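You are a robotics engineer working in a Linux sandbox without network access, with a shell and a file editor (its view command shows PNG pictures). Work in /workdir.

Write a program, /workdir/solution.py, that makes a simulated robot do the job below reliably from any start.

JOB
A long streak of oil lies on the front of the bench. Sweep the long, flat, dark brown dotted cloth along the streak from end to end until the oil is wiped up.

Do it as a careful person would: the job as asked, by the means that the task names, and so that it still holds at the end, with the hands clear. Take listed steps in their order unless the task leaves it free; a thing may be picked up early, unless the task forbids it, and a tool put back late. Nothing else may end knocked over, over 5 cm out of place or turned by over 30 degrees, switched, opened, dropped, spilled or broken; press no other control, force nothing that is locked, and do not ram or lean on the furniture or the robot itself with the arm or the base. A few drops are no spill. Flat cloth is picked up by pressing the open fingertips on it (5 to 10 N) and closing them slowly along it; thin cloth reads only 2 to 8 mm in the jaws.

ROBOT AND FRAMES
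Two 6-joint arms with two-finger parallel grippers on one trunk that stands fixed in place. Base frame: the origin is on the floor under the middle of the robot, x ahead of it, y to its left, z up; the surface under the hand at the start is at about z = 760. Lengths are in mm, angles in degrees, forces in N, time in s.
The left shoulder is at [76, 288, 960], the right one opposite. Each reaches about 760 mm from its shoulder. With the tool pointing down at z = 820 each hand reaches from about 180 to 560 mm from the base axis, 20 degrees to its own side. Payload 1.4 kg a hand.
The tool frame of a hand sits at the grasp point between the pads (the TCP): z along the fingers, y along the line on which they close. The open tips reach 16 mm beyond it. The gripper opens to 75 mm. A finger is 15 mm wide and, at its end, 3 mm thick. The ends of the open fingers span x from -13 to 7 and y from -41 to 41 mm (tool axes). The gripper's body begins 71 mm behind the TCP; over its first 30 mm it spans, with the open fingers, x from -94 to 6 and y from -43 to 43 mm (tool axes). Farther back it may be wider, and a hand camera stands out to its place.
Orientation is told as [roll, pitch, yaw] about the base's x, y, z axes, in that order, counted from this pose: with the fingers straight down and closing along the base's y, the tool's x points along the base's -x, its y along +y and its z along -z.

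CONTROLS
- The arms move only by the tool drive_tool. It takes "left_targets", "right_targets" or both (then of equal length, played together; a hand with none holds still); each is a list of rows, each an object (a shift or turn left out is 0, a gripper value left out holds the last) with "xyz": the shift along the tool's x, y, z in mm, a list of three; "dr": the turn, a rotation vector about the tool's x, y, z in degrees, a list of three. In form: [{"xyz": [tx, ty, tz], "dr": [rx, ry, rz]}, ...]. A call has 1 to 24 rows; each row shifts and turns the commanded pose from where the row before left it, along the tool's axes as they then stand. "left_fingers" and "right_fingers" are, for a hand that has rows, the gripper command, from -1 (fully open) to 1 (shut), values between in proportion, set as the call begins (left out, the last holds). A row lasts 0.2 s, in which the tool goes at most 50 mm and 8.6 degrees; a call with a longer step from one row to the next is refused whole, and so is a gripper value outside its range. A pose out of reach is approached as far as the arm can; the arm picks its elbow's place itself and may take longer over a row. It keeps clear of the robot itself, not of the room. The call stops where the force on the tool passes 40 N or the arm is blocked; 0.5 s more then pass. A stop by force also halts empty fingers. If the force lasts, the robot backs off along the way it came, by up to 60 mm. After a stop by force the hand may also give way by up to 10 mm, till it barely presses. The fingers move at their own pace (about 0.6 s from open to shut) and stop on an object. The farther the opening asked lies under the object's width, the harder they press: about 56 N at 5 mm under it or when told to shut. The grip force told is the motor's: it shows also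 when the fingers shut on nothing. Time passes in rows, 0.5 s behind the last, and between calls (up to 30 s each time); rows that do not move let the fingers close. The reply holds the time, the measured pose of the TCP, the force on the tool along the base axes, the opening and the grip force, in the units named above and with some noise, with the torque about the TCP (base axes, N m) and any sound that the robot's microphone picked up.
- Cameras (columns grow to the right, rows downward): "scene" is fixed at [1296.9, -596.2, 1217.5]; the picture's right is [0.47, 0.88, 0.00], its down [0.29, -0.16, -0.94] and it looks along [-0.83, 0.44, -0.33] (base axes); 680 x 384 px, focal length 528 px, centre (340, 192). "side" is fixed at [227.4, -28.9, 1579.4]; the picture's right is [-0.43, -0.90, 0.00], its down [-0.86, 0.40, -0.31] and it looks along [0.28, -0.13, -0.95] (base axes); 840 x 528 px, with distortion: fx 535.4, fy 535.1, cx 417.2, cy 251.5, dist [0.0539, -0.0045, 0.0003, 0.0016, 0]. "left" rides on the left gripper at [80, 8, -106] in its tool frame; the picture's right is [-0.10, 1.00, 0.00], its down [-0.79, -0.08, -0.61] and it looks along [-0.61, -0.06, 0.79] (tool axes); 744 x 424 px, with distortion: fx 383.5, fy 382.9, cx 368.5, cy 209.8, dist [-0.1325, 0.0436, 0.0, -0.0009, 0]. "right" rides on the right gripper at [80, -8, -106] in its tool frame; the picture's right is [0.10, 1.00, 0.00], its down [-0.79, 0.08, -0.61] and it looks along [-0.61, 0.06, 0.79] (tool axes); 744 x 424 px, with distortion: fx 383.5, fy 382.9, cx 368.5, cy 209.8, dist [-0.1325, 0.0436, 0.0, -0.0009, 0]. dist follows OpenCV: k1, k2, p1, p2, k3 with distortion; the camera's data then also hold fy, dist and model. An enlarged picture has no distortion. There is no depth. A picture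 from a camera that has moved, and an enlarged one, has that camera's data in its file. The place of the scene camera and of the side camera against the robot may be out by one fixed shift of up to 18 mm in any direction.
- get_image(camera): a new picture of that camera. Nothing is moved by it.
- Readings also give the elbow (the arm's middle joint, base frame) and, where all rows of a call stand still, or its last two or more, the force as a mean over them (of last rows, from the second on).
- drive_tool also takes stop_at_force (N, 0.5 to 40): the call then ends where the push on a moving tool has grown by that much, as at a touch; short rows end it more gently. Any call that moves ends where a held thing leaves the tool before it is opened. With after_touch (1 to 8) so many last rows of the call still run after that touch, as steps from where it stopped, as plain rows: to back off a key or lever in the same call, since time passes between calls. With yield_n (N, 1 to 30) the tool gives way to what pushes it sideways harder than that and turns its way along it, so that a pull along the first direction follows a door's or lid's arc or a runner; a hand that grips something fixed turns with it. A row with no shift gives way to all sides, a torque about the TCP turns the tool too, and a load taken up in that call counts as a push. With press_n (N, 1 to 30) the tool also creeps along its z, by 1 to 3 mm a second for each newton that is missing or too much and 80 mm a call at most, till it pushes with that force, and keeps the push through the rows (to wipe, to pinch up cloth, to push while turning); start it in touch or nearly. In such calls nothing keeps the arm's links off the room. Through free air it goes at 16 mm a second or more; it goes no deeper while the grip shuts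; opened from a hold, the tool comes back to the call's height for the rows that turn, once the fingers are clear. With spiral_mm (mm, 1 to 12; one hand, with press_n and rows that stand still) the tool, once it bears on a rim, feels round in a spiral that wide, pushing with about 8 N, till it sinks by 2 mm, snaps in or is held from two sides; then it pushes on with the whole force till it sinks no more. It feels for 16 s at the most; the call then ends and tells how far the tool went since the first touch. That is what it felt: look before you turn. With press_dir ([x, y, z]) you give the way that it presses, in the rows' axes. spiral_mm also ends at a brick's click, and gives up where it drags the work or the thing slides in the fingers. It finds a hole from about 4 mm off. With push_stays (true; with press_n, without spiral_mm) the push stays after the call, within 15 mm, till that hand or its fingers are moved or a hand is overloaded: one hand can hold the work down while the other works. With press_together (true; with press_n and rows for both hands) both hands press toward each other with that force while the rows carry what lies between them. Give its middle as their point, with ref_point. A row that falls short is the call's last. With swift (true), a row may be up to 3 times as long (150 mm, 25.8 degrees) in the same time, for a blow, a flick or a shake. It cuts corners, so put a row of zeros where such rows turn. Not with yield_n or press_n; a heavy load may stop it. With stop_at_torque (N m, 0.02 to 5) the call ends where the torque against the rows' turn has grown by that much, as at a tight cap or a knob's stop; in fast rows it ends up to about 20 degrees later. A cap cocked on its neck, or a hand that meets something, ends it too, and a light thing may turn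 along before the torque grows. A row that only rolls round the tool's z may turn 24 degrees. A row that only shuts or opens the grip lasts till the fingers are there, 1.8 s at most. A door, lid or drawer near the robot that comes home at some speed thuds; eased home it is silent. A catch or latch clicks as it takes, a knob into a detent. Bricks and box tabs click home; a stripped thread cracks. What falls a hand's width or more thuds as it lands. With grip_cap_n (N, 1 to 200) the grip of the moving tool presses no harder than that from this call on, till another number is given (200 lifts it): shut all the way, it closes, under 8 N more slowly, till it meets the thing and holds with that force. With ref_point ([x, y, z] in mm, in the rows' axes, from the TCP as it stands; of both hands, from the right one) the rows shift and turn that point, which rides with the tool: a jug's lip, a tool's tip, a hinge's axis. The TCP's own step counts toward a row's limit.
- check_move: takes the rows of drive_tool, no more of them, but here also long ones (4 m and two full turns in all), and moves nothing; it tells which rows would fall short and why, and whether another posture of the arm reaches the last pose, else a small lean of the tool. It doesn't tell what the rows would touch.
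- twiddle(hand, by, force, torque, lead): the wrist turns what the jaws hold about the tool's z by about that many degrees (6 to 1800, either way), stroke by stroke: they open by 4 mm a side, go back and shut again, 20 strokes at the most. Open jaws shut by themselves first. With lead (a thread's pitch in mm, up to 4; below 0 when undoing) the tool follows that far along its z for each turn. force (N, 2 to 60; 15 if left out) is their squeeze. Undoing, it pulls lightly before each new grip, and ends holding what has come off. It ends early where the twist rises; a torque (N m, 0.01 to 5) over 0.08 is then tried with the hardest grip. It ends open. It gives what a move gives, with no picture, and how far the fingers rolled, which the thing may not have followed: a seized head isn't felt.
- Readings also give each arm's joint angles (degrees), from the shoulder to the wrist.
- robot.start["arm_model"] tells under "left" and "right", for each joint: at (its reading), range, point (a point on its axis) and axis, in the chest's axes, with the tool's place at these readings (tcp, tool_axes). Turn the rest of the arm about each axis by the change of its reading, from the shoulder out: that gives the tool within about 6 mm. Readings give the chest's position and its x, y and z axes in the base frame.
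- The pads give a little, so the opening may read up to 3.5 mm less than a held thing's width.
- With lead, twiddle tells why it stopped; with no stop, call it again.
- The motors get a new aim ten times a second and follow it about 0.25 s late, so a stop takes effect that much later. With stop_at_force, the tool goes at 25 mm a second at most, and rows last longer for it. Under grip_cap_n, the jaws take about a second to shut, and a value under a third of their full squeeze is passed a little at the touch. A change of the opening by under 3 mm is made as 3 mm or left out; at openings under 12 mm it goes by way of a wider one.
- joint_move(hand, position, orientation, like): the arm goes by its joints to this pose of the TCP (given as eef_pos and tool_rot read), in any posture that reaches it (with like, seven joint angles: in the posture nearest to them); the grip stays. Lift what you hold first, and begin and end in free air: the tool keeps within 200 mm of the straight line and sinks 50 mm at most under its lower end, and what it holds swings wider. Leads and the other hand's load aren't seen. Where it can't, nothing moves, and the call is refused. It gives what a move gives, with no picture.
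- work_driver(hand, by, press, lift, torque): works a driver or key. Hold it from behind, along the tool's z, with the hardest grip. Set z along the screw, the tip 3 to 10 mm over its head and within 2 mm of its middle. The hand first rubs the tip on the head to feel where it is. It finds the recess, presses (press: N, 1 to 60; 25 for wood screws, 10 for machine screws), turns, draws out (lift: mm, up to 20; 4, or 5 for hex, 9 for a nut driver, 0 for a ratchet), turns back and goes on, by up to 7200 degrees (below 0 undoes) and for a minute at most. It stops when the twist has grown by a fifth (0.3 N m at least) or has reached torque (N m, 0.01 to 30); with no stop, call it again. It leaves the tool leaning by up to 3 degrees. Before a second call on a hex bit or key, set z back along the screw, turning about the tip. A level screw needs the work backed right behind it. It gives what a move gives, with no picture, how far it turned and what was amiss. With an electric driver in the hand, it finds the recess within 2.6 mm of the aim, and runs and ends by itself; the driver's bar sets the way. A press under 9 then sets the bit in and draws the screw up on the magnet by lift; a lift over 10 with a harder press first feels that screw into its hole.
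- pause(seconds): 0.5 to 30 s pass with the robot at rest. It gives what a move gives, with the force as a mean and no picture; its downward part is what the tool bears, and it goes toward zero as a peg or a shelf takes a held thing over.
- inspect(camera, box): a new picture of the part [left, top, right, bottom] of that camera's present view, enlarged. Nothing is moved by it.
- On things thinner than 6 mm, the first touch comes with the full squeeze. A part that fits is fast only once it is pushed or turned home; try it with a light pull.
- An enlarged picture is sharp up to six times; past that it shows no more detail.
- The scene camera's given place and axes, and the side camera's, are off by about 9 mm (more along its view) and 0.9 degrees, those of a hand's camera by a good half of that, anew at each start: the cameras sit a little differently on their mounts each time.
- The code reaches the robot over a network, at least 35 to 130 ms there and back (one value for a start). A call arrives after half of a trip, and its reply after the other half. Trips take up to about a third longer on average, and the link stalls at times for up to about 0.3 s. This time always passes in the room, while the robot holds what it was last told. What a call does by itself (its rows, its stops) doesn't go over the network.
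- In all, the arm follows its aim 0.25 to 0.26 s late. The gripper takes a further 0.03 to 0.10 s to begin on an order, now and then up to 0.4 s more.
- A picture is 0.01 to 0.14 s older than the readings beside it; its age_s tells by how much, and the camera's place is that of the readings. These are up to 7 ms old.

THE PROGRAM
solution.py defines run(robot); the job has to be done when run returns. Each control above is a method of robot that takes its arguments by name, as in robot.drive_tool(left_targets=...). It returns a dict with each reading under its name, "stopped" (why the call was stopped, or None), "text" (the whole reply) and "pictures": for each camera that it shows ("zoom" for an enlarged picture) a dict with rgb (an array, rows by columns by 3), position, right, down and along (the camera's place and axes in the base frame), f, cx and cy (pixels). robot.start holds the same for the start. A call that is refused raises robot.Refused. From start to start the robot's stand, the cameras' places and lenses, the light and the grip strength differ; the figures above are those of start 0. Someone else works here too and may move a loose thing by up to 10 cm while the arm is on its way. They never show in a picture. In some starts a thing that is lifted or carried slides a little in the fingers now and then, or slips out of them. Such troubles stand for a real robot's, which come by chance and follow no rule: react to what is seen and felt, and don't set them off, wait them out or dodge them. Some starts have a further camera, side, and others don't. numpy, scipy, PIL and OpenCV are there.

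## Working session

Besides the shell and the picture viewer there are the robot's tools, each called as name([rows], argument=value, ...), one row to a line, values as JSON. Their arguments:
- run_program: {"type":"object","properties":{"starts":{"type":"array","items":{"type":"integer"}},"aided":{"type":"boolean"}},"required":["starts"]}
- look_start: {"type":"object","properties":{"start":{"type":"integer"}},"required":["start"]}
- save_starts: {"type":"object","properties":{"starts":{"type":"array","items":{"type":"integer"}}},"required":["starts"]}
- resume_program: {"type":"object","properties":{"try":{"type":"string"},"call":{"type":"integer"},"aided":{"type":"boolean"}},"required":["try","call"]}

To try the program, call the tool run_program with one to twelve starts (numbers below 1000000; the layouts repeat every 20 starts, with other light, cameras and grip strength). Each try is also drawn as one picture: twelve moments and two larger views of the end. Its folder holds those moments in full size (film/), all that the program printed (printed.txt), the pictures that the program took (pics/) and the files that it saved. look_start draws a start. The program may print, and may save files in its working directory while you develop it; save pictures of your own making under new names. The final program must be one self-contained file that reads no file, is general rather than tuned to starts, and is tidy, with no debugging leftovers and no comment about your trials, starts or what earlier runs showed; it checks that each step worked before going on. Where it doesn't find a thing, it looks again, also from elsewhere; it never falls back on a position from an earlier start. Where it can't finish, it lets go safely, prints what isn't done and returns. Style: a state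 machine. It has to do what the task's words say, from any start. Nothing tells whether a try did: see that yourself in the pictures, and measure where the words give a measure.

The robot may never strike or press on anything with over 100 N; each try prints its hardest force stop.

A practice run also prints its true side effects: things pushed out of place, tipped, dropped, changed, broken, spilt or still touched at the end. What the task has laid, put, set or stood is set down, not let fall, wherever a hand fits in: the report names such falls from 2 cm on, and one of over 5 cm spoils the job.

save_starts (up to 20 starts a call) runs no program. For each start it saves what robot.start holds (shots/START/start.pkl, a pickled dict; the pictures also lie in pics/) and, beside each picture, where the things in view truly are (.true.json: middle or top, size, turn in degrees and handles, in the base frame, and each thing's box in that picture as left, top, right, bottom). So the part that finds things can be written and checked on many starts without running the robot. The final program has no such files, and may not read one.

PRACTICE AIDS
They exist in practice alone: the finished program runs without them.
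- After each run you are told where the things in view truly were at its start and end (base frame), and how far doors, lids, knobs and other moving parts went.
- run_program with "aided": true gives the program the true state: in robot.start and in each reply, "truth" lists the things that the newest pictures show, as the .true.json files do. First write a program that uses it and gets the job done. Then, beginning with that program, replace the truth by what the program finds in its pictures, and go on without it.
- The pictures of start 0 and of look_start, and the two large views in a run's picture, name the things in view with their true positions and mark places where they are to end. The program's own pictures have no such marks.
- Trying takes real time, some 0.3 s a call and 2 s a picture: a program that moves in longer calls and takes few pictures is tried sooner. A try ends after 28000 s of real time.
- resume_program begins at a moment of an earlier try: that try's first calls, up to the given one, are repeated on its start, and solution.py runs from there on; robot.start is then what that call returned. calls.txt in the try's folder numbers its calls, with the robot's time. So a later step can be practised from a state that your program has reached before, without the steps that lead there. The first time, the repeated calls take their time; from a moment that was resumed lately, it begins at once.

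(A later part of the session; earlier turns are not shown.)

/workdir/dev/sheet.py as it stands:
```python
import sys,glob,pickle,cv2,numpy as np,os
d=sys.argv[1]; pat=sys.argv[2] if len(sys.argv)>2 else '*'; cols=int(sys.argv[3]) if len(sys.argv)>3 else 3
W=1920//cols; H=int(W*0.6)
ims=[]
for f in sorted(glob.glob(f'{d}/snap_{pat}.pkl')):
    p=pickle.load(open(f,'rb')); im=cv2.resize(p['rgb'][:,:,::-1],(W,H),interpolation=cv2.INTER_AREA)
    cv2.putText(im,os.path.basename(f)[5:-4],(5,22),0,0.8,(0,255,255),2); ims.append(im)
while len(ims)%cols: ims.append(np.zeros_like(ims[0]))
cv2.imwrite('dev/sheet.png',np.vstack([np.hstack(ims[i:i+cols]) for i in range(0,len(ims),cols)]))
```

run_program(starts=[1,3,4,5,6,7,8,9,10,11,12,14], aided=true)

```text
start 1: the program ran to its end; ended at 116 s after 63 calls; force stops 0; side effects: none; picture: runs/006_start1/film.png
truly, at the start (base frame, mm): dotted arm cloth middle [610.0, -142.0, 766.0], its own corners [[547.0, -9.0, 763.0], [575.0, -281.0, 763.0], [580.0, -282.0, 769.0], [553.0, -11.0, 769.0]], 53% lying open; bench drawer middle [408.0, 80.0, 669.0], slid to 0.0 (shut 0.0, open 250.0); hairpin wire middle [689.0, -128.0, 760.0], turned -81.0 degrees; hairpin wire middle [690.0, -121.0, 762.0], turned -83.0 degrees; hairpin wire middle [694.0, -120.0, 763.0], turned -81.0 degrees; hairpin wire middle [702.0, -131.0, 767.0], turned -82.0 degrees; hairpin wire middle [696.0, -116.0, 764.0], turned -84.0 degrees; hairpin wire middle [701.0, -121.0, 765.0], turned -82.0 degrees; hairpin wire middle [704.0, -126.0, 766.0], turned -85.0 degrees; hairpin wire middle [700.0, -117.0, 760.0], turned -82.0 degrees; hairpin wire middle [703.0, -112.0, 762.0], turned -85.0 degrees; hairpin wire middle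 [710.0, -131.0, 764.0], turned -85.0 degrees; hairpin wire middle [706.0, -118.0, 763.0], turned -82.0 degrees; hairpin wire middle [709.0, -114.0, 769.0], turned -85.0 degrees; hairpin wire middle [713.0, -119.0, 767.0], turned -83.0 degrees; hairpin wire middle [714.0, -125.0, 765.0], turned -83.0 degrees
truly, at the end (base frame, mm): dotted arm cloth middle [595.0, -164.0, 769.0], its own corners [[486.0, -164.0, 763.0], [600.0, -280.0, 763.0], [605.0, -280.0, 769.0], [518.0, -169.0, 769.0]], 44% lying open; bristle hank middle [600.0, 472.0, 774.0], turned -20.0 degrees; paper band middle [600.0, 472.0, 774.0], turned -20.0 degrees; black feeder lever middle [672.0, 414.0, 831.0], turned to -0.0 degrees (shut 0.0, open 8.0); bench drawer middle [408.0, 80.0, 669.0], slid to 0.0 (shut 0.0, open 250.0); bristle hank middle [618.0, 535.0, 774.0], turned -90.0 degrees; paper band middle [618.0, 535.0, 774.0], turned -90.0 degrees; blue rod lock knob middle [719.0, 414.0, 996.0], turned to -0.0 degrees (shut 0.0, open 120.0)
truly, parts that move: bench drawer slides from 0 (shut) to 250 (open) mm: 0 at the start, 0 to 0 on the way, 0 at the end; black feeder lever turns from 0 (shut) to 8 (open) degrees: -0 at the start, -0 to -0 on the way, -0 at the end; blue rod lock knob turns from 0 (shut) to 120 (open) degrees: -0 at the start, -0 to -0 on the way, -0 at the end
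streak [412.3   0.2] [ -0.2 100. ] 202.48072123664184 {'left': array([414.,  -1.]), 'right': array([400.2,   0.4])}
pinch [ 604. -150.] cloth [ 604.5 -150.6] w 8.6 -> CARRY
Done: the oil is wiped up and the cloth lies on the bench.
survey find_oil find_cloth approach pinch carry sweep sweep check put_back verify

start 3: the program ran to its end; ended at 122 s after 64 calls; force stops 0; side effects: none; picture: runs/006_start3/film.png
truly, at the start (base frame, mm): dotted arm cloth middle [610.0, -92.0, 766.0], its own corners [[547.0, 41.0, 763.0], [575.0, -231.0, 763.0], [580.0, -232.0, 769.0], [553.0, 39.0, 769.0]], 53% lying open; bench drawer middle [408.0, 130.0, 669.0], slid to 0.0 (shut 0.0, open 250.0); hairpin wire middle [689.0, -78.0, 760.0], turned -81.0 degrees; hairpin wire middle [690.0, -71.0, 762.0], turned -83.0 degrees; hairpin wire middle [694.0, -70.0, 763.0], turned -81.0 degrees; hairpin wire middle [696.0, -66.0, 764.0], turned -84.0 degrees; hairpin wire middle [702.0, -81.0, 767.0], turned -82.0 degrees; hairpin wire middle [701.0, -71.0, 765.0], turned -82.0 degrees; hairpin wire middle [704.0, -76.0, 766.0], turned -85.0 degrees; hairpin wire middle [700.0, -67.0, 760.0], turned -82.0 degrees; hairpin wire middle [703.0, -62.0, 762.0], turned -85.0 degrees; hairpin wire middle [710.0, -81.0, 764.0], turned -85.0 degrees; hairpin wire middle [706.0, -68.0, 763.0], turned -82.0 degrees; hairpin wire middle [709.0, -64.0, 769.0], turned -85.0 degrees; hairpin wire middle [713.0, -69.0, 767.0], turned -83.0 degrees; hairpin wire middle [714.0, -75.0, 765.0], turned -83.0 degrees
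truly, at the end (base frame, mm): dotted arm cloth middle [601.0, -105.0, 772.0], its own corners [[521.0, -114.0, 763.0], [559.0, -195.0, 763.0], [564.0, -198.0, 769.0], [529.0, -109.0, 770.0]], 39% lying open; bench drawer middle [408.0, 130.0, 669.0], slid to 0.0 (shut 0.0, open 250.0); bristle hank middle [600.0, 522.0, 774.0], turned -20.0 degrees; paper band middle [600.0, 522.0, 774.0], turned -20.0 degrees; black feeder lever middle [672.0, 464.0, 831.0], turned to -0.0 degrees (shut 0.0, open 8.0); blue rod lock knob middle [719.0, 464.0, 996.0], turned to -0.0 degrees (shut 0.0, open 120.0)
truly, parts that move: bench drawer slides from 0 (shut) to 250 (open) mm: 0 at the start, 0 to 0 on the way, 0 at the end; black feeder lever turns from 0 (shut) to 8 (open) degrees: -0 at the start, -0 to -0 on the way, -0 at the end; blue rod lock knob turns from 0 (shut) to 120 (open) degrees: -0 at the start, -0 to -0 on the way, -0 at the end
streak [408.7  56.1] [  0.9 100. ] 200.53438443682825 {'left': array([411.1,  42. ]), 'right': array([406.4,  60.6])}
pinch [614. -86.] cloth [614.1 -85.3] w 8.4 -> CARRY
Done: the oil is wiped up and the cloth lies on the bench.
survey find_oil find_cloth approach pinch carry sweep sweep check put_back verify

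start 4: the program ran to its end; ended at 121 s after 62 calls; force stops 0; side effects: none; picture: runs/006_start4/film.png
truly, at the start (base frame, mm): dotted arm cloth middle [660.0, -142.0, 766.0], its own corners [[597.0, -9.0, 763.0], [625.0, -281.0, 763.0], [630.0, -282.0, 769.0], [603.0, -11.0, 769.0]], 53% lying open; bench drawer middle [458.0, 80.0, 669.0], slid to 0.0 (shut 0.0, open 250.0)
truly, at the end (base frame, mm): dotted arm cloth middle [638.0, -170.0, 770.0], its own corners [[527.0, -191.0, 763.0], [640.0, -268.0, 763.0], [646.0, -269.0, 769.0], [558.0, -192.0, 770.0]], 42% lying open; bristle hank middle [650.0, 472.0, 774.0], turned -20.0 degrees; paper band middle [650.0, 472.0, 774.0], turned -20.0 degrees; bench drawer middle [458.0, 80.0, 669.0], slid to 0.0 (shut 0.0, open 250.0); black feeder lever middle [722.0, 414.0, 831.0], turned to -0.0 degrees (shut 0.0, open 8.0)
truly, parts that move: bench drawer slides from 0 (shut) to 250 (open) mm: 0 at the start, 0 to 0 on the way, 0 at the end; black feeder lever turns from 0 (shut) to 8 (open) degrees: -0 at the start, -0 to -0 on the way, -0 at the end
streak [464.7 -18.6] [  0.2 100. ] 200.17458628888056 {'left': array([464.5, -25.7]), 'right': array([465.,  20.])}
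pinch [ 662. -158.] cloth [ 679.4 -132.3] w 9.0 -> CARRY
Done: the oil is wiped up and the cloth lies on the bench.
survey find_oil find_cloth approach pinch carry sweep sweep check put_back verify

start 5: the program ran to its end; ended at 112 s after 63 calls; force stops 0; side effects: none; picture: runs/006_start5/film.png
truly, at the start (base frame, mm): dotted arm cloth middle [610.0, -142.0, 766.0], its own corners [[547.0, -9.0, 763.0], [575.0, -281.0, 763.0], [580.0, -282.0, 769.0], [553.0, -11.0, 769.0]], 53% lying open; bench drawer middle [408.0, 80.0, 669.0], slid to 0.0 (shut 0.0, open 250.0)
truly, at the end (base frame, mm): dotted arm cloth middle [600.0, -160.0, 771.0], its own corners [[508.0, -147.0, 763.0], [554.0, -245.0, 763.0], [558.0, -247.0, 769.0], [518.0, -147.0, 769.0]], 41% lying open; bristle hank middle [600.0, 472.0, 774.0], turned -20.0 degrees; paper band middle [600.0, 472.0, 774.0], turned -20.0 degrees; black feeder lever middle [672.0, 414.0, 831.0], turned to -0.0 degrees (shut 0.0, open 8.0); bench drawer middle [408.0, 80.0, 669.0], slid to 0.0 (shut 0.0, open 250.0); bristle hank middle [618.0, 535.0, 774.0], turned -90.0 degrees; paper band middle [618.0, 535.0, 774.0], turned -90.0 degrees; blue rod lock knob middle [719.0, 414.0, 996.0], turned to -0.0 degrees (shut 0.0, open 120.0)
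truly, parts that move: bench drawer slides from 0 (shut) to 250 (open) mm: 0 at the start, 0 to 0 on the way, 0 at the end; black feeder lever turns from 0 (shut) to 8 (open) degrees: -0 at the start, -0 to -0 on the way, -0 at the end; blue rod lock knob turns from 0 (shut) to 120 (open) degrees: -0 at the start, -0 to -0 on the way, -0 at the end
streak [415.7   3.5] [  1.4 100. ] 208.7183997083891 {'left': array([404.8,   8.6]), 'right': array([426.7,  24.6])}
pinch [ 638. -144.] cloth [ 637.7 -143.6] w 8.2 -> CARRY
Done: the oil is wiped up and the cloth lies on the bench.
survey find_oil find_cloth approach pinch carry sweep sweep check put_back verify

start 6: the program ran to its end; ended at 118 s after 67 calls; force stops 0; side effects: none; picture: runs/006_start6/film.png
truly, at the start (base frame, mm): dotted arm cloth middle [660.0, -92.0, 766.0], its own corners [[597.0, 41.0, 763.0], [625.0, -231.0, 763.0], [630.0, -232.0, 769.0], [603.0, 39.0, 769.0]], 53% lying open; bench drawer middle [458.0, 130.0, 669.0], slid to 0.0 (shut 0.0, open 250.0); hairpin wire middle [739.0, -78.0, 760.0], turned -81.0 degrees; hairpin wire middle [740.0, -71.0, 762.0], turned -83.0 degrees; hairpin wire middle [744.0, -70.0, 763.0], turned -81.0 degrees; hairpin wire middle [746.0, -66.0, 764.0], turned -84.0 degrees; hairpin wire middle [752.0, -81.0, 767.0], turned -82.0 degrees; hairpin wire middle [751.0, -71.0, 765.0], turned -82.0 degrees; hairpin wire middle [754.0, -76.0, 766.0], turned -85.0 degrees; hairpin wire middle [750.0, -67.0, 760.0], turned -82.0 degrees; hairpin wire middle [753.0, -62.0, 762.0], turned -85.0 degrees; hairpin wire middle [756.0, -68.0, 763.0], turned -82.0 degrees; hairpin wire middle [759.0, -64.0, 769.0], turned -85.0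 degrees; hairpin wire middle [760.0, -81.0, 764.0], turned -85.0 degrees; hairpin wire middle [763.0, -69.0, 767.0], turned -83.0 degrees; hairpin wire middle [764.0, -74.0, 765.0], turned -83.0 degrees
truly, at the end (base frame, mm): dotted arm cloth middle [634.0, -107.0, 770.0], its own corners [[571.0, -125.0, 763.0], [624.0, -221.0, 763.0], [633.0, -224.0, 768.0], [583.0, -124.0, 774.0]], 39% lying open; bench drawer middle [458.0, 130.0, 669.0], slid to 0.0 (shut 0.0, open 250.0); bristle hank middle [650.0, 522.0, 774.0], turned -20.0 degrees; paper band middle [650.0, 522.0, 774.0], turned -20.0 degrees
truly, parts that move: bench drawer slides from 0 (shut) to 250 (open) mm: 0 at the start, 0 to 0 on the way, 0 at the end
streak [458.5  50.5] [ -0.4 100. ] 202.12447060639514 {'left': array([459.7,  52.4]), 'right': array([457.3,  48.6])}
pinch [ 640. -102.] cloth [653.7 -95.9] w 8.4 -> CARRY
Done: the oil is wiped up and the cloth lies on the bench.
survey find_oil find_cloth approach pinch carry sweep sweep check put_back verify

start 7: the program ran to its end; ended at 118 s after 64 calls; force stops 0; side effects: none; picture: runs/006_start7/film.png
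truly, at the start (base frame, mm): dotted arm cloth middle [610.0, -92.0, 766.0], its own corners [[547.0, 41.0, 763.0], [575.0, -231.0, 763.0], [580.0, -232.0, 769.0], [553.0, 39.0, 769.0]], 53% lying open; bench drawer middle [408.0, 130.0, 669.0], slid to 0.0 (shut 0.0, open 250.0); hairpin wire middle [690.0, -71.0, 762.0], turned -83.0 degrees; hairpin wire middle [696.0, -66.0, 764.0], turned -84.0 degrees; hairpin wire middle [694.0, -70.0, 763.0], turned -81.0 degrees; hairpin wire middle [689.0, -78.0, 760.0], turned -81.0 degrees; hairpin wire middle [703.0, -62.0, 762.0], turned -85.0 degrees; hairpin wire middle [700.0, -67.0, 760.0], turned -82.0 degrees; hairpin wire middle [701.0, -71.0, 765.0], turned -82.0 degrees; hairpin wire middle [709.0, -64.0, 769.0], turned -85.0 degrees; hairpin wire middle [706.0, -68.0, 763.0], turned -82.0 degrees; hairpin wire middle [704.0, -76.0, 766.0], turned -85.0 degrees; hairpin wire middle [702.0, -81.0, 767.0], turned -82.0 degrees; hairpin wire middle [713.0, -69.0, 767.0], turned -83.0 degrees; hairpin wire middle [713.0, -69.0, 760.0], turned -83.0 degrees; hairpin wire middle [716.0, -66.0, 762.0], turned -86.0 degrees
truly, at the end (base frame, mm): dotted arm cloth middle [600.0, -117.0, 771.0], its own corners [[519.0, -126.0, 763.0], [562.0, -216.0, 763.0], [566.0, -217.0, 769.0], [531.0, -116.0, 770.0]], 40% lying open; bench drawer middle [408.0, 130.0, 669.0], slid to 0.0 (shut 0.0, open 250.0); bristle hank middle [600.0, 522.0, 774.0], turned -20.0 degrees; paper band middle [600.0, 522.0, 774.0], turned -20.0 degrees; black feeder lever middle [672.0, 464.0, 831.0], turned to -0.0 degrees (shut 0.0, open 8.0); blue rod lock knob middle [719.0, 464.0, 996.0], turned to -0.0 degrees (shut 0.0, open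 120.0); bristle hank middle [618.0, 585.0, 774.0], turned -90.0 degrees; paper band middle [618.0, 585.0, 774.0], turned -90.0 degrees
truly, parts that move: bench drawer slides from 0 (shut) to 250 (open) mm: 0 at the start, 0 to 0 on the way, 0 at the end; black feeder lever turns from 0 (shut) to 8 (open) degrees: -0 at the start, -0 to -0 on the way, -0 at the end; blue rod lock knob turns from 0 (shut) to 120 (open) degrees: -0 at the start, -0 to -0 on the way, -0 at the end
streak [407.4  38.5] [  2.4 100. ] 210.15028504587633 {'left': array([411. ,  34.2]), 'right': array([412.2,  70. ])}
pinch [620. -84.] cloth [622.1 -84.3] w 8.1 -> CARRY
Done: the oil is wiped up and the cloth lies on the bench.
survey find_oil find_cloth approach pinch carry sweep sweep check put_back verify

start 8: the program ran to its end; ended at 125 s after 68 calls; force stops 0; side effects: none; picture: runs/006_start8/film.png
truly, at the start (base frame, mm): dotted arm cloth middle [660.0, -142.0, 766.0], its own corners [[597.0, -9.0, 763.0], [625.0, -281.0, 763.0], [630.0, -282.0, 769.0], [603.0, -11.0, 769.0]], 53% lying open; bench drawer middle [458.0, 80.0, 669.0], slid to 0.0 (shut 0.0, open 250.0)
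truly, at the end (base frame, mm): dotted arm cloth middle [640.0, -159.0, 771.0], its own corners [[565.0, -185.0, 763.0], [633.0, -268.0, 763.0], [640.0, -271.0, 769.0], [580.0, -166.0, 803.0]], 40% lying open; bristle hank middle [650.0, 472.0, 774.0], turned -20.0 degrees; paper band middle [650.0, 472.0, 774.0], turned -20.0 degrees; bench drawer middle [458.0, 80.0, 669.0], slid to 0.0 (shut 0.0, open 250.0)
truly, parts that move: bench drawer slides from 0 (shut) to 250 (open) mm: 0 at the start, 0 to 0 on the way, 0 at the end; black feeder lever turns from 0 (shut) to 8 (open) degrees: -0 at the start, -0 to -0 on the way, -0 at the end
streak [455.8  -4.6] [  0.4 100. ] 204.68991003629435 {'left': array([459.6, -12. ]), 'right': array([452. ,  -7.5])}
pinch [ 644. -150.] cloth [ 652.1 -147. ] w 8.6 -> CARRY
Done: the oil is wiped up and the cloth lies on the bench.
survey find_oil find_cloth approach pinch carry sweep sweep check put_back verify

start 9: the program ran to its end; ended at 118 s after 67 calls; force stops 0; side effects: none; picture: runs/006_start9/film.png
truly, at the start (base frame, mm): dotted arm cloth middle [610.0, -142.0, 766.0], its own corners [[547.0, -9.0, 763.0], [575.0, -281.0, 763.0], [580.0, -282.0, 769.0], [553.0, -11.0, 769.0]], 53% lying open; bench drawer middle [408.0, 80.0, 669.0], slid to 0.0 (shut 0.0, open 250.0); hairpin wire middle [689.0, -128.0, 760.0], turned -81.0 degrees; hairpin wire middle [690.0, -121.0, 762.0], turned -83.0 degrees; hairpin wire middle [694.0, -120.0, 763.0], turned -81.0 degrees; hairpin wire middle [696.0, -116.0, 764.0], turned -84.0 degrees; hairpin wire middle [702.0, -131.0, 767.0], turned -82.0 degrees; hairpin wire middle [701.0, -121.0, 765.0], turned -82.0 degrees; hairpin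 wire middle [704.0, -126.0, 766.0], turned -85.0 degrees; hairpin wire middle [700.0, -117.0, 760.0], turned -82.0 degrees; hairpin wire middle [703.0, -112.0, 762.0], turned -85.0 degrees; hairpin wire middle [706.0, -118.0, 763.0], turned -82.0 degrees; hairpin wire middle [710.0, -131.0, 764.0], turned -85.0 degrees; hairpin wire middle [709.0, -114.0, 769.0], turned -85.0 degrees; hairpin wire middle [713.0, -119.0, 767.0], turned -83.0 degrees; hairpin wire middle [714.0, -125.0, 765.0], turned -83.0 degrees
truly, at the end (base frame, mm): dotted arm cloth middle [582.0, -155.0, 772.0], its own corners [[506.0, -163.0, 763.0], [527.0, -227.0, 763.0], [531.0, -231.0, 773.0], [514.0, -151.0, 785.0]], 38% lying open; bristle hank middle [600.0, 472.0, 774.0], turned -20.0 degrees; paper band middle [600.0, 472.0, 774.0], turned -20.0 degrees; black feeder lever middle [672.0, 414.0, 831.0], turned to -0.0 degrees (shut 0.0, open 8.0); bench drawer middle [408.0, 80.0, 669.0], slid to 0.0 (shut 0.0, open 250.0); bristle hank middle [618.0, 535.0, 774.0], turned -90.0 degrees; paper band middle [618.0, 535.0, 774.0], turned -90.0 degrees; blue rod lock knob middle [719.0, 414.0, 996.0], turned to -0.0 degrees (shut 0.0, open 120.0)
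truly, parts that move: bench drawer slides from 0 (shut) to 250 (open) mm: 0 at the start, 0 to 0 on the way, 0 at the end; black feeder lever turns from 0 (shut) to 8 (open) degrees: -0 at the start, -0 to -0 on the way, -0 at the end; blue rod lock knob turns from 0 (shut) to 120 (open) degrees: -0 at the start, -0 to -0 on the way, -0 at the end
streak [413.2  -4.6] [ -2.8 100. ] 200.60988893319444 {'left': array([406.7,   1.5]), 'right': array([389.8,  -4.7])}
pinch [ 592. -146.] cloth [ 592.6 -145.5] w 8.3 -> CARRY
Done: the oil is wiped up and the cloth lies on the bench.
survey find_oil find_cloth approach pinch carry sweep sweep check put_back verify

start 10: the program ran to its end; ended at 121 s after 68 calls; force stops 0; side effects: none; picture: runs/006_start10/film.png
truly, at the start (base frame, mm): dotted arm cloth middle [660.0, -92.0, 766.0], its own corners [[597.0, 41.0, 763.0], [625.0, -231.0, 763.0], [630.0, -232.0, 769.0], [603.0, 39.0, 769.0]], 53% lying open; bench drawer middle [458.0, 130.0, 669.0], slid to 0.0 (shut 0.0, open 250.0)
truly, at the end (base frame, mm): dotted arm cloth middle [640.0, -107.0, 770.0], its own corners [[553.0, -120.0, 763.0], [632.0, -219.0, 763.0], [642.0, -224.0, 769.0], [577.0, -113.0, 787.0]], 41% lying open; bench drawer middle [458.0, 130.0, 669.0], slid to 0.0 (shut 0.0, open 250.0); bristle hank middle [650.0, 522.0, 774.0], turned -20.0 degrees; paper band middle [650.0, 522.0, 774.0], turned -20.0 degrees
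truly, parts that move: bench drawer slides from 0 (shut) to 250 (open) mm: 0 at the start, 0 to 0 on the way, 0 at the end
streak [455.7  50.9] [  1.7 100. ] 214.32017413695706 {'left': array([452.4,  32.9]), 'right': array([450.5,  54.6])}
pinch [ 644. -102.] cloth [653.8 -86.6] w 8.8 -> CARRY
Done: the oil is wiped up and the cloth lies on the bench.
survey find_oil find_cloth approach pinch carry sweep sweep check put_back verify

start 11: the program ran to its end; ended at 151 s after 81 calls; force stops 0; side effects: none; picture: runs/006_start11/film.png
truly, at the start (base frame, mm): dotted arm cloth middle [610.0, -92.0, 766.0], its own corners [[547.0, 41.0, 763.0], [575.0, -231.0, 763.0], [580.0, -232.0, 769.0], [553.0, 39.0, 769.0]], 53% lying open; bench drawer middle [408.0, 130.0, 669.0], slid to 0.0 (shut 0.0, open 250.0)
truly, at the end (base frame, mm): dotted arm cloth middle [608.0, -116.0, 769.0], its own corners [[517.0, -125.0, 763.0], [586.0, -219.0, 763.0], [591.0, -220.0, 769.0], [526.0, -122.0, 770.0]], 41% lying open; bench drawer middle [408.0, 130.0, 669.0], slid to 0.0 (shut 0.0, open 250.0); bristle hank middle [600.0, 522.0, 774.0], turned -20.0 degrees; paper band middle [600.0, 522.0, 774.0], turned -20.0 degrees; black feeder lever middle [672.0, 464.0, 831.0], turned to -0.0 degrees (shut 0.0, open 8.0); blue rod lock knob middle [719.0, 464.0, 996.0], turned to -0.0 degrees (shut 0.0, open 120.0); bristle hank middle [618.0, 585.0, 774.0], turned -90.0 degrees; paper band middle [618.0, 585.0, 774.0], turned -90.0 degrees
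truly, parts that move: bench drawer slides from 0 (shut) to 250 (open) mm: 0 at the start, 0 to 0 on the way, 0 at the end; black feeder lever turns from 0 (shut) to 8 (open) degrees: -0 at the start, -0 to -0 on the way, -0 at the end; blue rod lock knob turns from 0 (shut) to 120 (open) degrees: -0 at the start, -0 to -0 on the way, -0 at the end
streak [410.8  46.6] [  2.7 100. ] 202.0169765600611 {'left': array([408.9,  52.9]), 'right': array([412.7,  63.6])}
28 pinch STOP stopped in row 2 (right hand): the held thing left the tool; the commanded pose is now the measured one
pinch [618. -92.] cloth [618.8 -92. ] w 14.3 -> RECOVER
pinch [ 632. -100.] cloth [636.  -90.4] w 8.2 -> CARRY
Done: the oil is wiped up and the cloth lies on the bench.
survey find_oil find_cloth approach pinch recover find_cloth approach pinch carry sweep sweep check put_back verify

start 12: the program ran to its end; ended at 118 s after 65 calls; force stops 0; side effects: none; picture: runs/006_start12/film.png
truly, at the start (base frame, mm): dotted arm cloth middle [610.0, -142.0, 766.0], its own corners [[547.0, -9.0, 763.0], [575.0, -281.0, 763.0], [580.0, -282.0, 769.0], [553.0, -11.0, 769.0]], 53% lying open; bench drawer middle [408.0, 80.0, 669.0], slid to 0.0 (shut 0.0, open 250.0)
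truly, at the end (base frame, mm): dotted arm cloth middle [598.0, -168.0, 769.0], its own corners [[509.0, -175.0, 763.0], [573.0, -272.0, 763.0], [577.0, -273.0, 769.0], [521.0, -170.0, 769.0]], 41% lying open; bristle hank middle [600.0, 472.0, 774.0], turned -20.0 degrees; paper band middle [600.0, 472.0, 774.0], turned -20.0 degrees; black feeder lever middle [672.0, 414.0, 831.0], turned to -0.0 degrees (shut 0.0, open 8.0); bench drawer middle [408.0, 80.0, 669.0], slid to 0.0 (shut 0.0, open 250.0); bristle hank middle [618.0, 535.0, 774.0], turned -90.0 degrees; paper band middle [618.0, 535.0, 774.0], turned -90.0 degrees; blue rod lock knob middle [719.0, 414.0, 996.0], turned to -0.0 degrees (shut 0.0, open 120.0)
truly, parts that move: bench drawer slides from 0 (shut) to 250 (open) mm: 0 at the start, 0 to 0 on the way, 0 at the end; black feeder lever turns from 0 (shut) to 8 (open) degrees: -0 at the start, -0 to -0 on the way, -0 at the end; blue rod lock knob turns from 0 (shut) to 120 (open) degrees: -0 at the start, -0 to -0 on the way, -0 at the end
streak [410.8  -9. ] [ 3.5 99.9] 206.56045068250432 {'left': array([410.4,  -5.8]), 'right': array([421. , -12.8])}
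pinch [ 620. -150.] cloth [ 620. -151.] w 8.9 -> CARRY
Done: the oil is wiped up and the cloth lies on the bench.
survey find_oil find_cloth approach pinch carry sweep sweep check put_back verify

start 14: the program ran to its end; ended at 120 s after 69 calls; force stops 0; side effects: none; picture: runs/006_start14/film.png
truly, at the start (base frame, mm): dotted arm cloth middle [610.0, -92.0, 766.0], its own corners [[547.0, 41.0, 763.0], [575.0, -231.0, 763.0], [580.0, -232.0, 769.0], [553.0, 39.0, 769.0]], 53% lying open; bench drawer middle [408.0, 130.0, 669.0], slid to 0.0 (shut 0.0, open 250.0); hairpin wire middle [689.0, -78.0, 760.0], turned -81.0 degrees; hairpin wire middle [690.0, -71.0, 762.0], turned -83.0 degrees; hairpin wire middle [694.0, -70.0, 763.0], turned -81.0 degrees; hairpin wire middle [702.0, -81.0, 767.0], turned -82.0 degrees; hairpin wire middle [696.0, -66.0, 764.0], turned -84.0 degrees; hairpin wire middle [701.0, -71.0, 765.0], turned -82.0 degrees; hairpin wire middle [704.0, -76.0, 766.0], turned -85.0 degrees; hairpin wire middle [700.0, -67.0, 760.0], turned -82.0 degrees; hairpin wire middle [710.0, -81.0, 764.0], turned -85.0 degrees; hairpin wire middle [703.0, -62.0, 762.0], turned -85.0 degrees; hairpin wire middle [706.0, -68.0, 763.0], turned -82.0 degrees; hairpin wire middle [709.0, -64.0, 769.0], turned -85.0 degrees; hairpin wire middle [714.0, -75.0, 765.0], turned -83.0 degrees; hairpin wire middle [713.0, -69.0, 767.0], turned -83.0 degrees
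truly, at the end (base frame, mm): dotted arm cloth middle [596.0, -110.0, 770.0], its own corners [[511.0, -96.0, 763.0], [553.0, -213.0, 763.0], [558.0, -214.0, 769.0], [522.0, -95.0, 771.0]], 40% lying open; bench drawer middle [408.0, 130.0, 669.0], slid to 0.0 (shut 0.0, open 250.0); bristle hank middle [600.0, 522.0, 774.0], turned -20.0 degrees; paper band middle [600.0, 522.0, 774.0], turned -20.0 degrees; black feeder lever middle [672.0, 464.0, 831.0], turned to -0.0 degrees (shut 0.0, open 8.0); blue rod lock knob middle [719.0, 464.0, 996.0], turned to -0.0 degrees (shut 0.0, open 120.0); bristle hank middle [618.0, 585.0, 774.0], turned -90.0 degrees; paper band middle [618.0, 585.0, 774.0], turned -90.0 degrees
truly, parts that move: bench drawer slides from 0 (shut) to 250 (open) mm: 0 at the start, 0 to 0 on the way, 0 at the end; black feeder lever turns from 0 (shut) to 8 (open) degrees: -0 at the start, -0 to -0 on the way, -0 at the end; blue rod lock knob turns from 0 (shut) to 120 (open) degrees: -0 at the start, -0 to -0 on the way, -0 at the end
streak [412.8  65.3] [ -0.9 100. ] 209.21406382662437 {'left': array([408.4,  14. ]), 'right': array([417.3,  66. ])}
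pinch [614. -90.] cloth [614.9 -90.9] w 8.2 -> CARRY
Done: the oil is wiped up and the cloth lies on the bench.
survey find_oil find_cloth approach pinch carry sweep sweep check put_back verify
```

```bash
cd /workdir && sed -n '14,52p' runs/006_start11/log.txt | cut -c1-330; python3 dev/sheet.py runs/006_start11 '*_right' 3
```

```text
find_cloth [618.9 -89.9] 27784.0 None
 14   17.4 approach   r n= 4 aim=[536.5 -92.2 891.3][  0.  -24.    7.1] tip=[539.5 -91.  894.7] rot=[0.0, -24.5, 6.7] camh=213 F=[0.1, 0.5, 1.3] w=75.0 g=0 el=58.3 TRUE [610.0, -92.0, 766.0] top 771.0 open 0.53
 15 image right TRUE [610.0, -92.0, 766.0] top 771.0 open 0.53
approach [618.8 -92. ] 29052.0 (array([618., -92.]), 7.304806662026209)
 16   22.5 pinch      r n=21 aim=[618. -92. 782.][  0.  -28.    7.3] tip=[620.2 -89.5 790.1] rot=[0.2, -28.6, 7.1] camh=99 F=[-1.52, -0.37, 1.68] w=75.0 g=0 el=40.5 TRUE [610.0, -92.0, 766.0] top 771.0 open 0.53
 17   23.9 pinch      r n= 4 aim=[616.9 -93.3 775. ][ -0.1 -27.7   7.4] tip=[617.6 -90.9 777. ] rot=[0.1, -28.1, 7.1] camh=87 F=[3.92, 2.11, 0.79] w=75.0 g=0 el=42.7 TRUE [610.0, -92.0, 766.0] top 771.0 open 0.53
 18   25.3 pinch      r n= 4 aim=[617.1 -93.8 768. ][ -0.1 -27.6   7.5] tip=[618.6 -91.  775. ] rot=[0.1, -28.4, 7.1] camh=85 F=[1.68, 1.18, 1.91] w=75.0 g=0 el=43.2 TRUE [610.0, -92.0, 765.0] top 772.0 open 0.53
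 19   26.7 pinch      r n= 4 aim=[616.8 -94.3 761. ][ -0.2 -27.4   7.6] tip=[618.8 -90.5 773.4] rot=[0.1, -28.4, 7.5] camh=83 F=[-8.59, -2.63, 2.22] w=75.0 g=0 el=43.2 TRUE [610.0, -92.0, 765.0] top 772.0 open 0.52
 20   28.1 pinch      r n= 4 aim=[616.4 -95.  754. ][ -0.2 -27.2   7.5] tip=[621.5 -90.1 772.3] rot=[0.2, -28.8, 7.4] camh=81 F=[-2.1, -0.28, 4.04] w=74.9 g=0 el=42.6 TRUE [612.0, -91.0, 765.0] top 771.0 open 0.53
 21   29.5 pinch      r n= 4 aim=[614.6 -96.  747. ][ -0.3 -26.8   7.5] tip=[622.7 -89.9 771.5] rot=[0.3, -29.1, 7.4] camh=80 F=[-7.29, -1.74, 5.19] w=74.9 g=0 el=42.7 TRUE [614.0, -91.0, 765.0] top 771.0 open 0.52
 22   30.9 pinch      r n= 4 aim=[612.2 -97.  740. ][ -0.5 -26.3   7.4] tip=[624.8 -89.6 771.2] rot=[0.3, -29.5, 7.3] camh=78 F=[-6.33, -1.4, 6.51] w=74.9 g=0 el=42.9 TRUE [615.0, -91.0, 765.0] top 771.0 open 0.52
 23   32.3 pinch      r n= 4 aim=[608.8 -98.2 733. ][ -0.6 -25.5   7.4] tip=[625.1 -89.5 770.7] rot=[0.3, -29.7, 7.3] camh=78 F=[1.86, 1.6, 8.15] w=74.9 g=0 el=43.4 TRUE [616.0, -91.0, 765.0] top 771.0 open 0.52
 24 image right TRUE [616.0, -91.0, 765.0] top 771.0 open 0.52
 25   34.0 pinch      r n= 2 aim=[608.8 -98.2 733. ][ -0.6 -25.5   7.4] tip=[627.6 -90.1 771. ] rot=[0.4, -30.3, 7.1] camh=76 F=[-4.26, -0.87, 7.24] w=60.1 g=0 el=43.5 TRUE [619.0, -92.0, 767.0] top 791.0 open 0.5
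 26   39.9 pinch      r n= 2 aim=[608.8 -98.2 733. ][ -0.6 -25.5   7.4] tip=[630.7 -90.  771.1] rot=[0.5, -30.8, 7.0] camh=75 F=[-5.77, -1.82, 6.46] w=45.2 g=0 el=43.0 TRUE [621.0, -92.0, 768.0] top 799.0 open 0.47
 27   41.3 pinch      r n= 2 aim=[608.8 -98.2 733. ][ -0.6 -25.5   7.4] tip=[632.6 -89.7 771.1] rot=[0.6, -31.3, 6.9] camh=74 F=[1.78, 0.83, 7.01] w=29.8 g=0 el=43.2 TRUE [623.0, -92.0, 768.0] top 803.0 open 0.44
 28   42.9 pinch      r n= 2 aim=[608.8 -98.2 733. ][ -0.6 -25.5   7.4] tip=[637.8 -87.3 777. ] rot=[0.9, -32.7, 6.8] camh=77 F=[3.49, 1.72, 6.54] w=14.3 g=5 el=43.0 TRUE [626.0, -91.0, 769.0] top 806.0 open 0.41 STOP stopped in row 2 (right hand): the held thing left the tool; the commanded pose is now the measured one
 29   44.1 recover    r n= 2 aim=[637.8 -87.3 777. ][  0.9 -32.7   6.8] tip=[637.4 -87.  777. ] rot=[0.8, -32.6, 6.9] camh=77 F=[0.7, 0.48, 0.55] w=26.3 g=0 el=43.0 TRUE [625.0, -90.0, 769.0] top 805.0 open 0.43
 30   45.5 recover    r n= 2 aim=[637.8 -87.3 777. ][  0.9 -32.7   6.8] tip=[636.7 -87.4 776.1] rot=[1.1, -32.4, 6.8] camh=77 F=[-1.36, -0.22, 0.44] w=48.4 g=0 el=43.1 TRUE [624.0, -90.0, 768.0] top 802.0 open 0.47
 31   46.8 recover    r n= 2 aim=[637.8 -87.3 777. ][  0.9 -32.7   6.8] tip=[637.1 -87.3 775.5] rot=[1.1, -32.5, 6.8] camh=76 F=[5.34, 2.6, 0.82] w=74.9 g=0 el=43.3 TRUE [627.0, -91.0, 766.0] top 788.0 open 0.51
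 32   48.6 recover    r n= 6 aim=[ 599.6 -101.1  870. ][  1.1 -32.5   6.8] tip=[ 599.6 -101.9  857.3] rot=[0.7, -31.1, 7.0] camh=161 F=[12.3, 5.1, -0.2] w=75.0 g=0 el=55.5 TRUE [626.0, -91.0, 766.0] top 785.0 open 0.53
 33   50.3 find_cloth r n= 5 aim=[498.6 -79.5 959.8][  0. -22.  -0.] tip=[497.7 -82.8 947.2] rot=[-0.5, -19.9, 0.3] camh=275 F=[-7.5, -4.8, -5.7] w=75.0 g=0 el=48.2 TRUE [626.0, -91.0, 766.0] top 785.0 open 0.53
 34 image right TRUE [626.0, -91.0, 766.0] top 785.0 open 0.53
find_cloth [636.5 -86.5] 27092.0 (array([618., -92.]), 7.304806662026209)
 35   52.0 approach   r n= 4 aim=[554.  -87.4 891.3][  0.  -24.    6.1] tip=[550.9 -90.  894.7] rot=[-0.1, -23.6, 5.9] camh=215 F=[-5.0, -2.4, -0.5] w=75.0 g=0 el=49.0 TRUE [626.0, -91.0, 766.0] top 785.0 open 0.53
 36 image right TRUE [626.0, -91.0, 766.0] top 785.0 open 0.53
approach [636.  -90.4] 27520.0 (array([ 632., -100.]), 6.497683204400062)
 37   57.0 pinch      r n=21 aim=[ 632. -100.  782.][  0.  -30.    6.5] tip=[630.  -99.2 783.9] rot=[0.1, -29.7, 6.2] camh=91 F=[-2.14, -0.45, 1.72] w=75.0 g=0 el=40.4 TRUE [626.0, -91.0, 766.0] top 785.0 open 0.53
 38   58.4 pinch      r n= 4 aim=[ 633.  -100.4  775. ][ -0.1 -30.1   6.6] tip=[ 631.  -100.4  778. ] rot=[0.1, -29.8, 6.2] camh=85 F=[0.2, 0.72, 1.9] w=75.0 g=0 el=40.8 TRUE [626.0, -91.0, 766.0] top 785.0 open 0.53
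 39   59.8 pinch      r n= 4 aim=[ 633.5 -100.2  768. ][ -0.1 -30.2   6.8] tip=[632.1 -99.9 773.9] rot=[0.1, -30.1, 6.5] camh=80 F=[0.23, 0.59, 3.12] w=75.0 g=0 el=41.4 TRUE [626.0, -91.0, 766.0] top 785.0 open 0.52
 40   61.2 pinch      r n= 4 aim=[ 633.5 -100.3  761. ][ -0.2 -30.2   6.8] tip=[635.2 -99.2 772.7] rot=[0.1, -30.9, 6.4] camh=77 F=[7.07, 3.05, 4.62] w=75.0 g=0 el=42.1 TRUE [629.0, -90.0, 766.0] top 785.0 open 0.51
 41   62.6 pinch      r n= 4 aim=[ 631.9 -100.7  754. ][ -0.2 -29.7   6.8] tip=[635.9 -98.8 772.3] rot=[0.3, -31.2, 6.4] camh=76 F=[5.68, 2.16, 5.81] w=75.0 g=0 el=42.4 TRUE [630.0, -90.0, 766.0] top 785.0 open 0.51
 42   64.0 pinch      r n= 4 aim=[ 629.9 -101.3  747. ][ -0.3 -29.1   6.9] tip=[636.8 -98.4 771.7] rot=[0.1, -31.1, 6.4] camh=75 F=[-7.16, -2.69, 6.16] w=75.0 g=0 el=41.4 TRUE [631.0, -90.0, 766.0] top 785.0 open 0.52
 43   65.4 pinch      r n= 4 aim=[ 627.5 -102.1  740. ][ -0.4 -28.6   6.9] tip=[638.7 -97.8 771.5] rot=[0.3, -31.6, 6.3] camh=74 F=[3.08, 1.33, 8.1] w=75.0 g=0 el=41.5 TRUE [633.0, -89.0, 766.0] top 785.0 open 0.51
 44 image right TRUE [633.0, -89.0, 766.0] top 785.0 open 0.51
 45   67.2 pinch      r n= 2 aim=[ 627.5 -102.1  740. ][ -0.4 -28.6   6.9] tip=[641.3 -96.9 771.7] rot=[0.4, -32.2, 6.4] camh=73 F=[-4.06, -1.36, 6.78] w=59.8 g=0 el=41.3 TRUE [634.0, -89.0, 767.0] top 795.0 open 0.49
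 46   73.0 pinch      r n= 2 aim=[ 627.5 -102.1  740. ][ -0.4 -28.6   6.9] tip=[643.2 -95.7 771.6] rot=[0.5, -32.7, 6.3] camh=72 F=[3.68, 1.48, 6.99] w=45.2 g=1 el=41.5 TRUE [635.0, -89.0, 768.0] top 799.0 open 0.47
 47   74.9 pinch      r n= 2 aim=[ 627.5 -102.1  740. ][ -0.4 -28.6   6.9] tip=[644.5 -95.7 771.7] rot=[0.5, -33.0, 6.3] camh=71 F=[-2.92, -1.03, 6.2] w=28.1 g=1 el=41.1 TRUE [637.0, -89.0, 768.0] top 801.0 open 0.44
 48   76.1 pinch      r n= 2 aim=[ 627.5 -102.1  740. ][ -0.4 -28.6   6.9] tip=[645.3 -95.3 772. ] rot=[0.6, -33.1, 6.2] camh=71 F=[-1.44, -0.32, 6.21] w=14.6 g=6 el=41.1 TRUE [638.0, -89.0, 769.0] top 803.0 open 0.41
```

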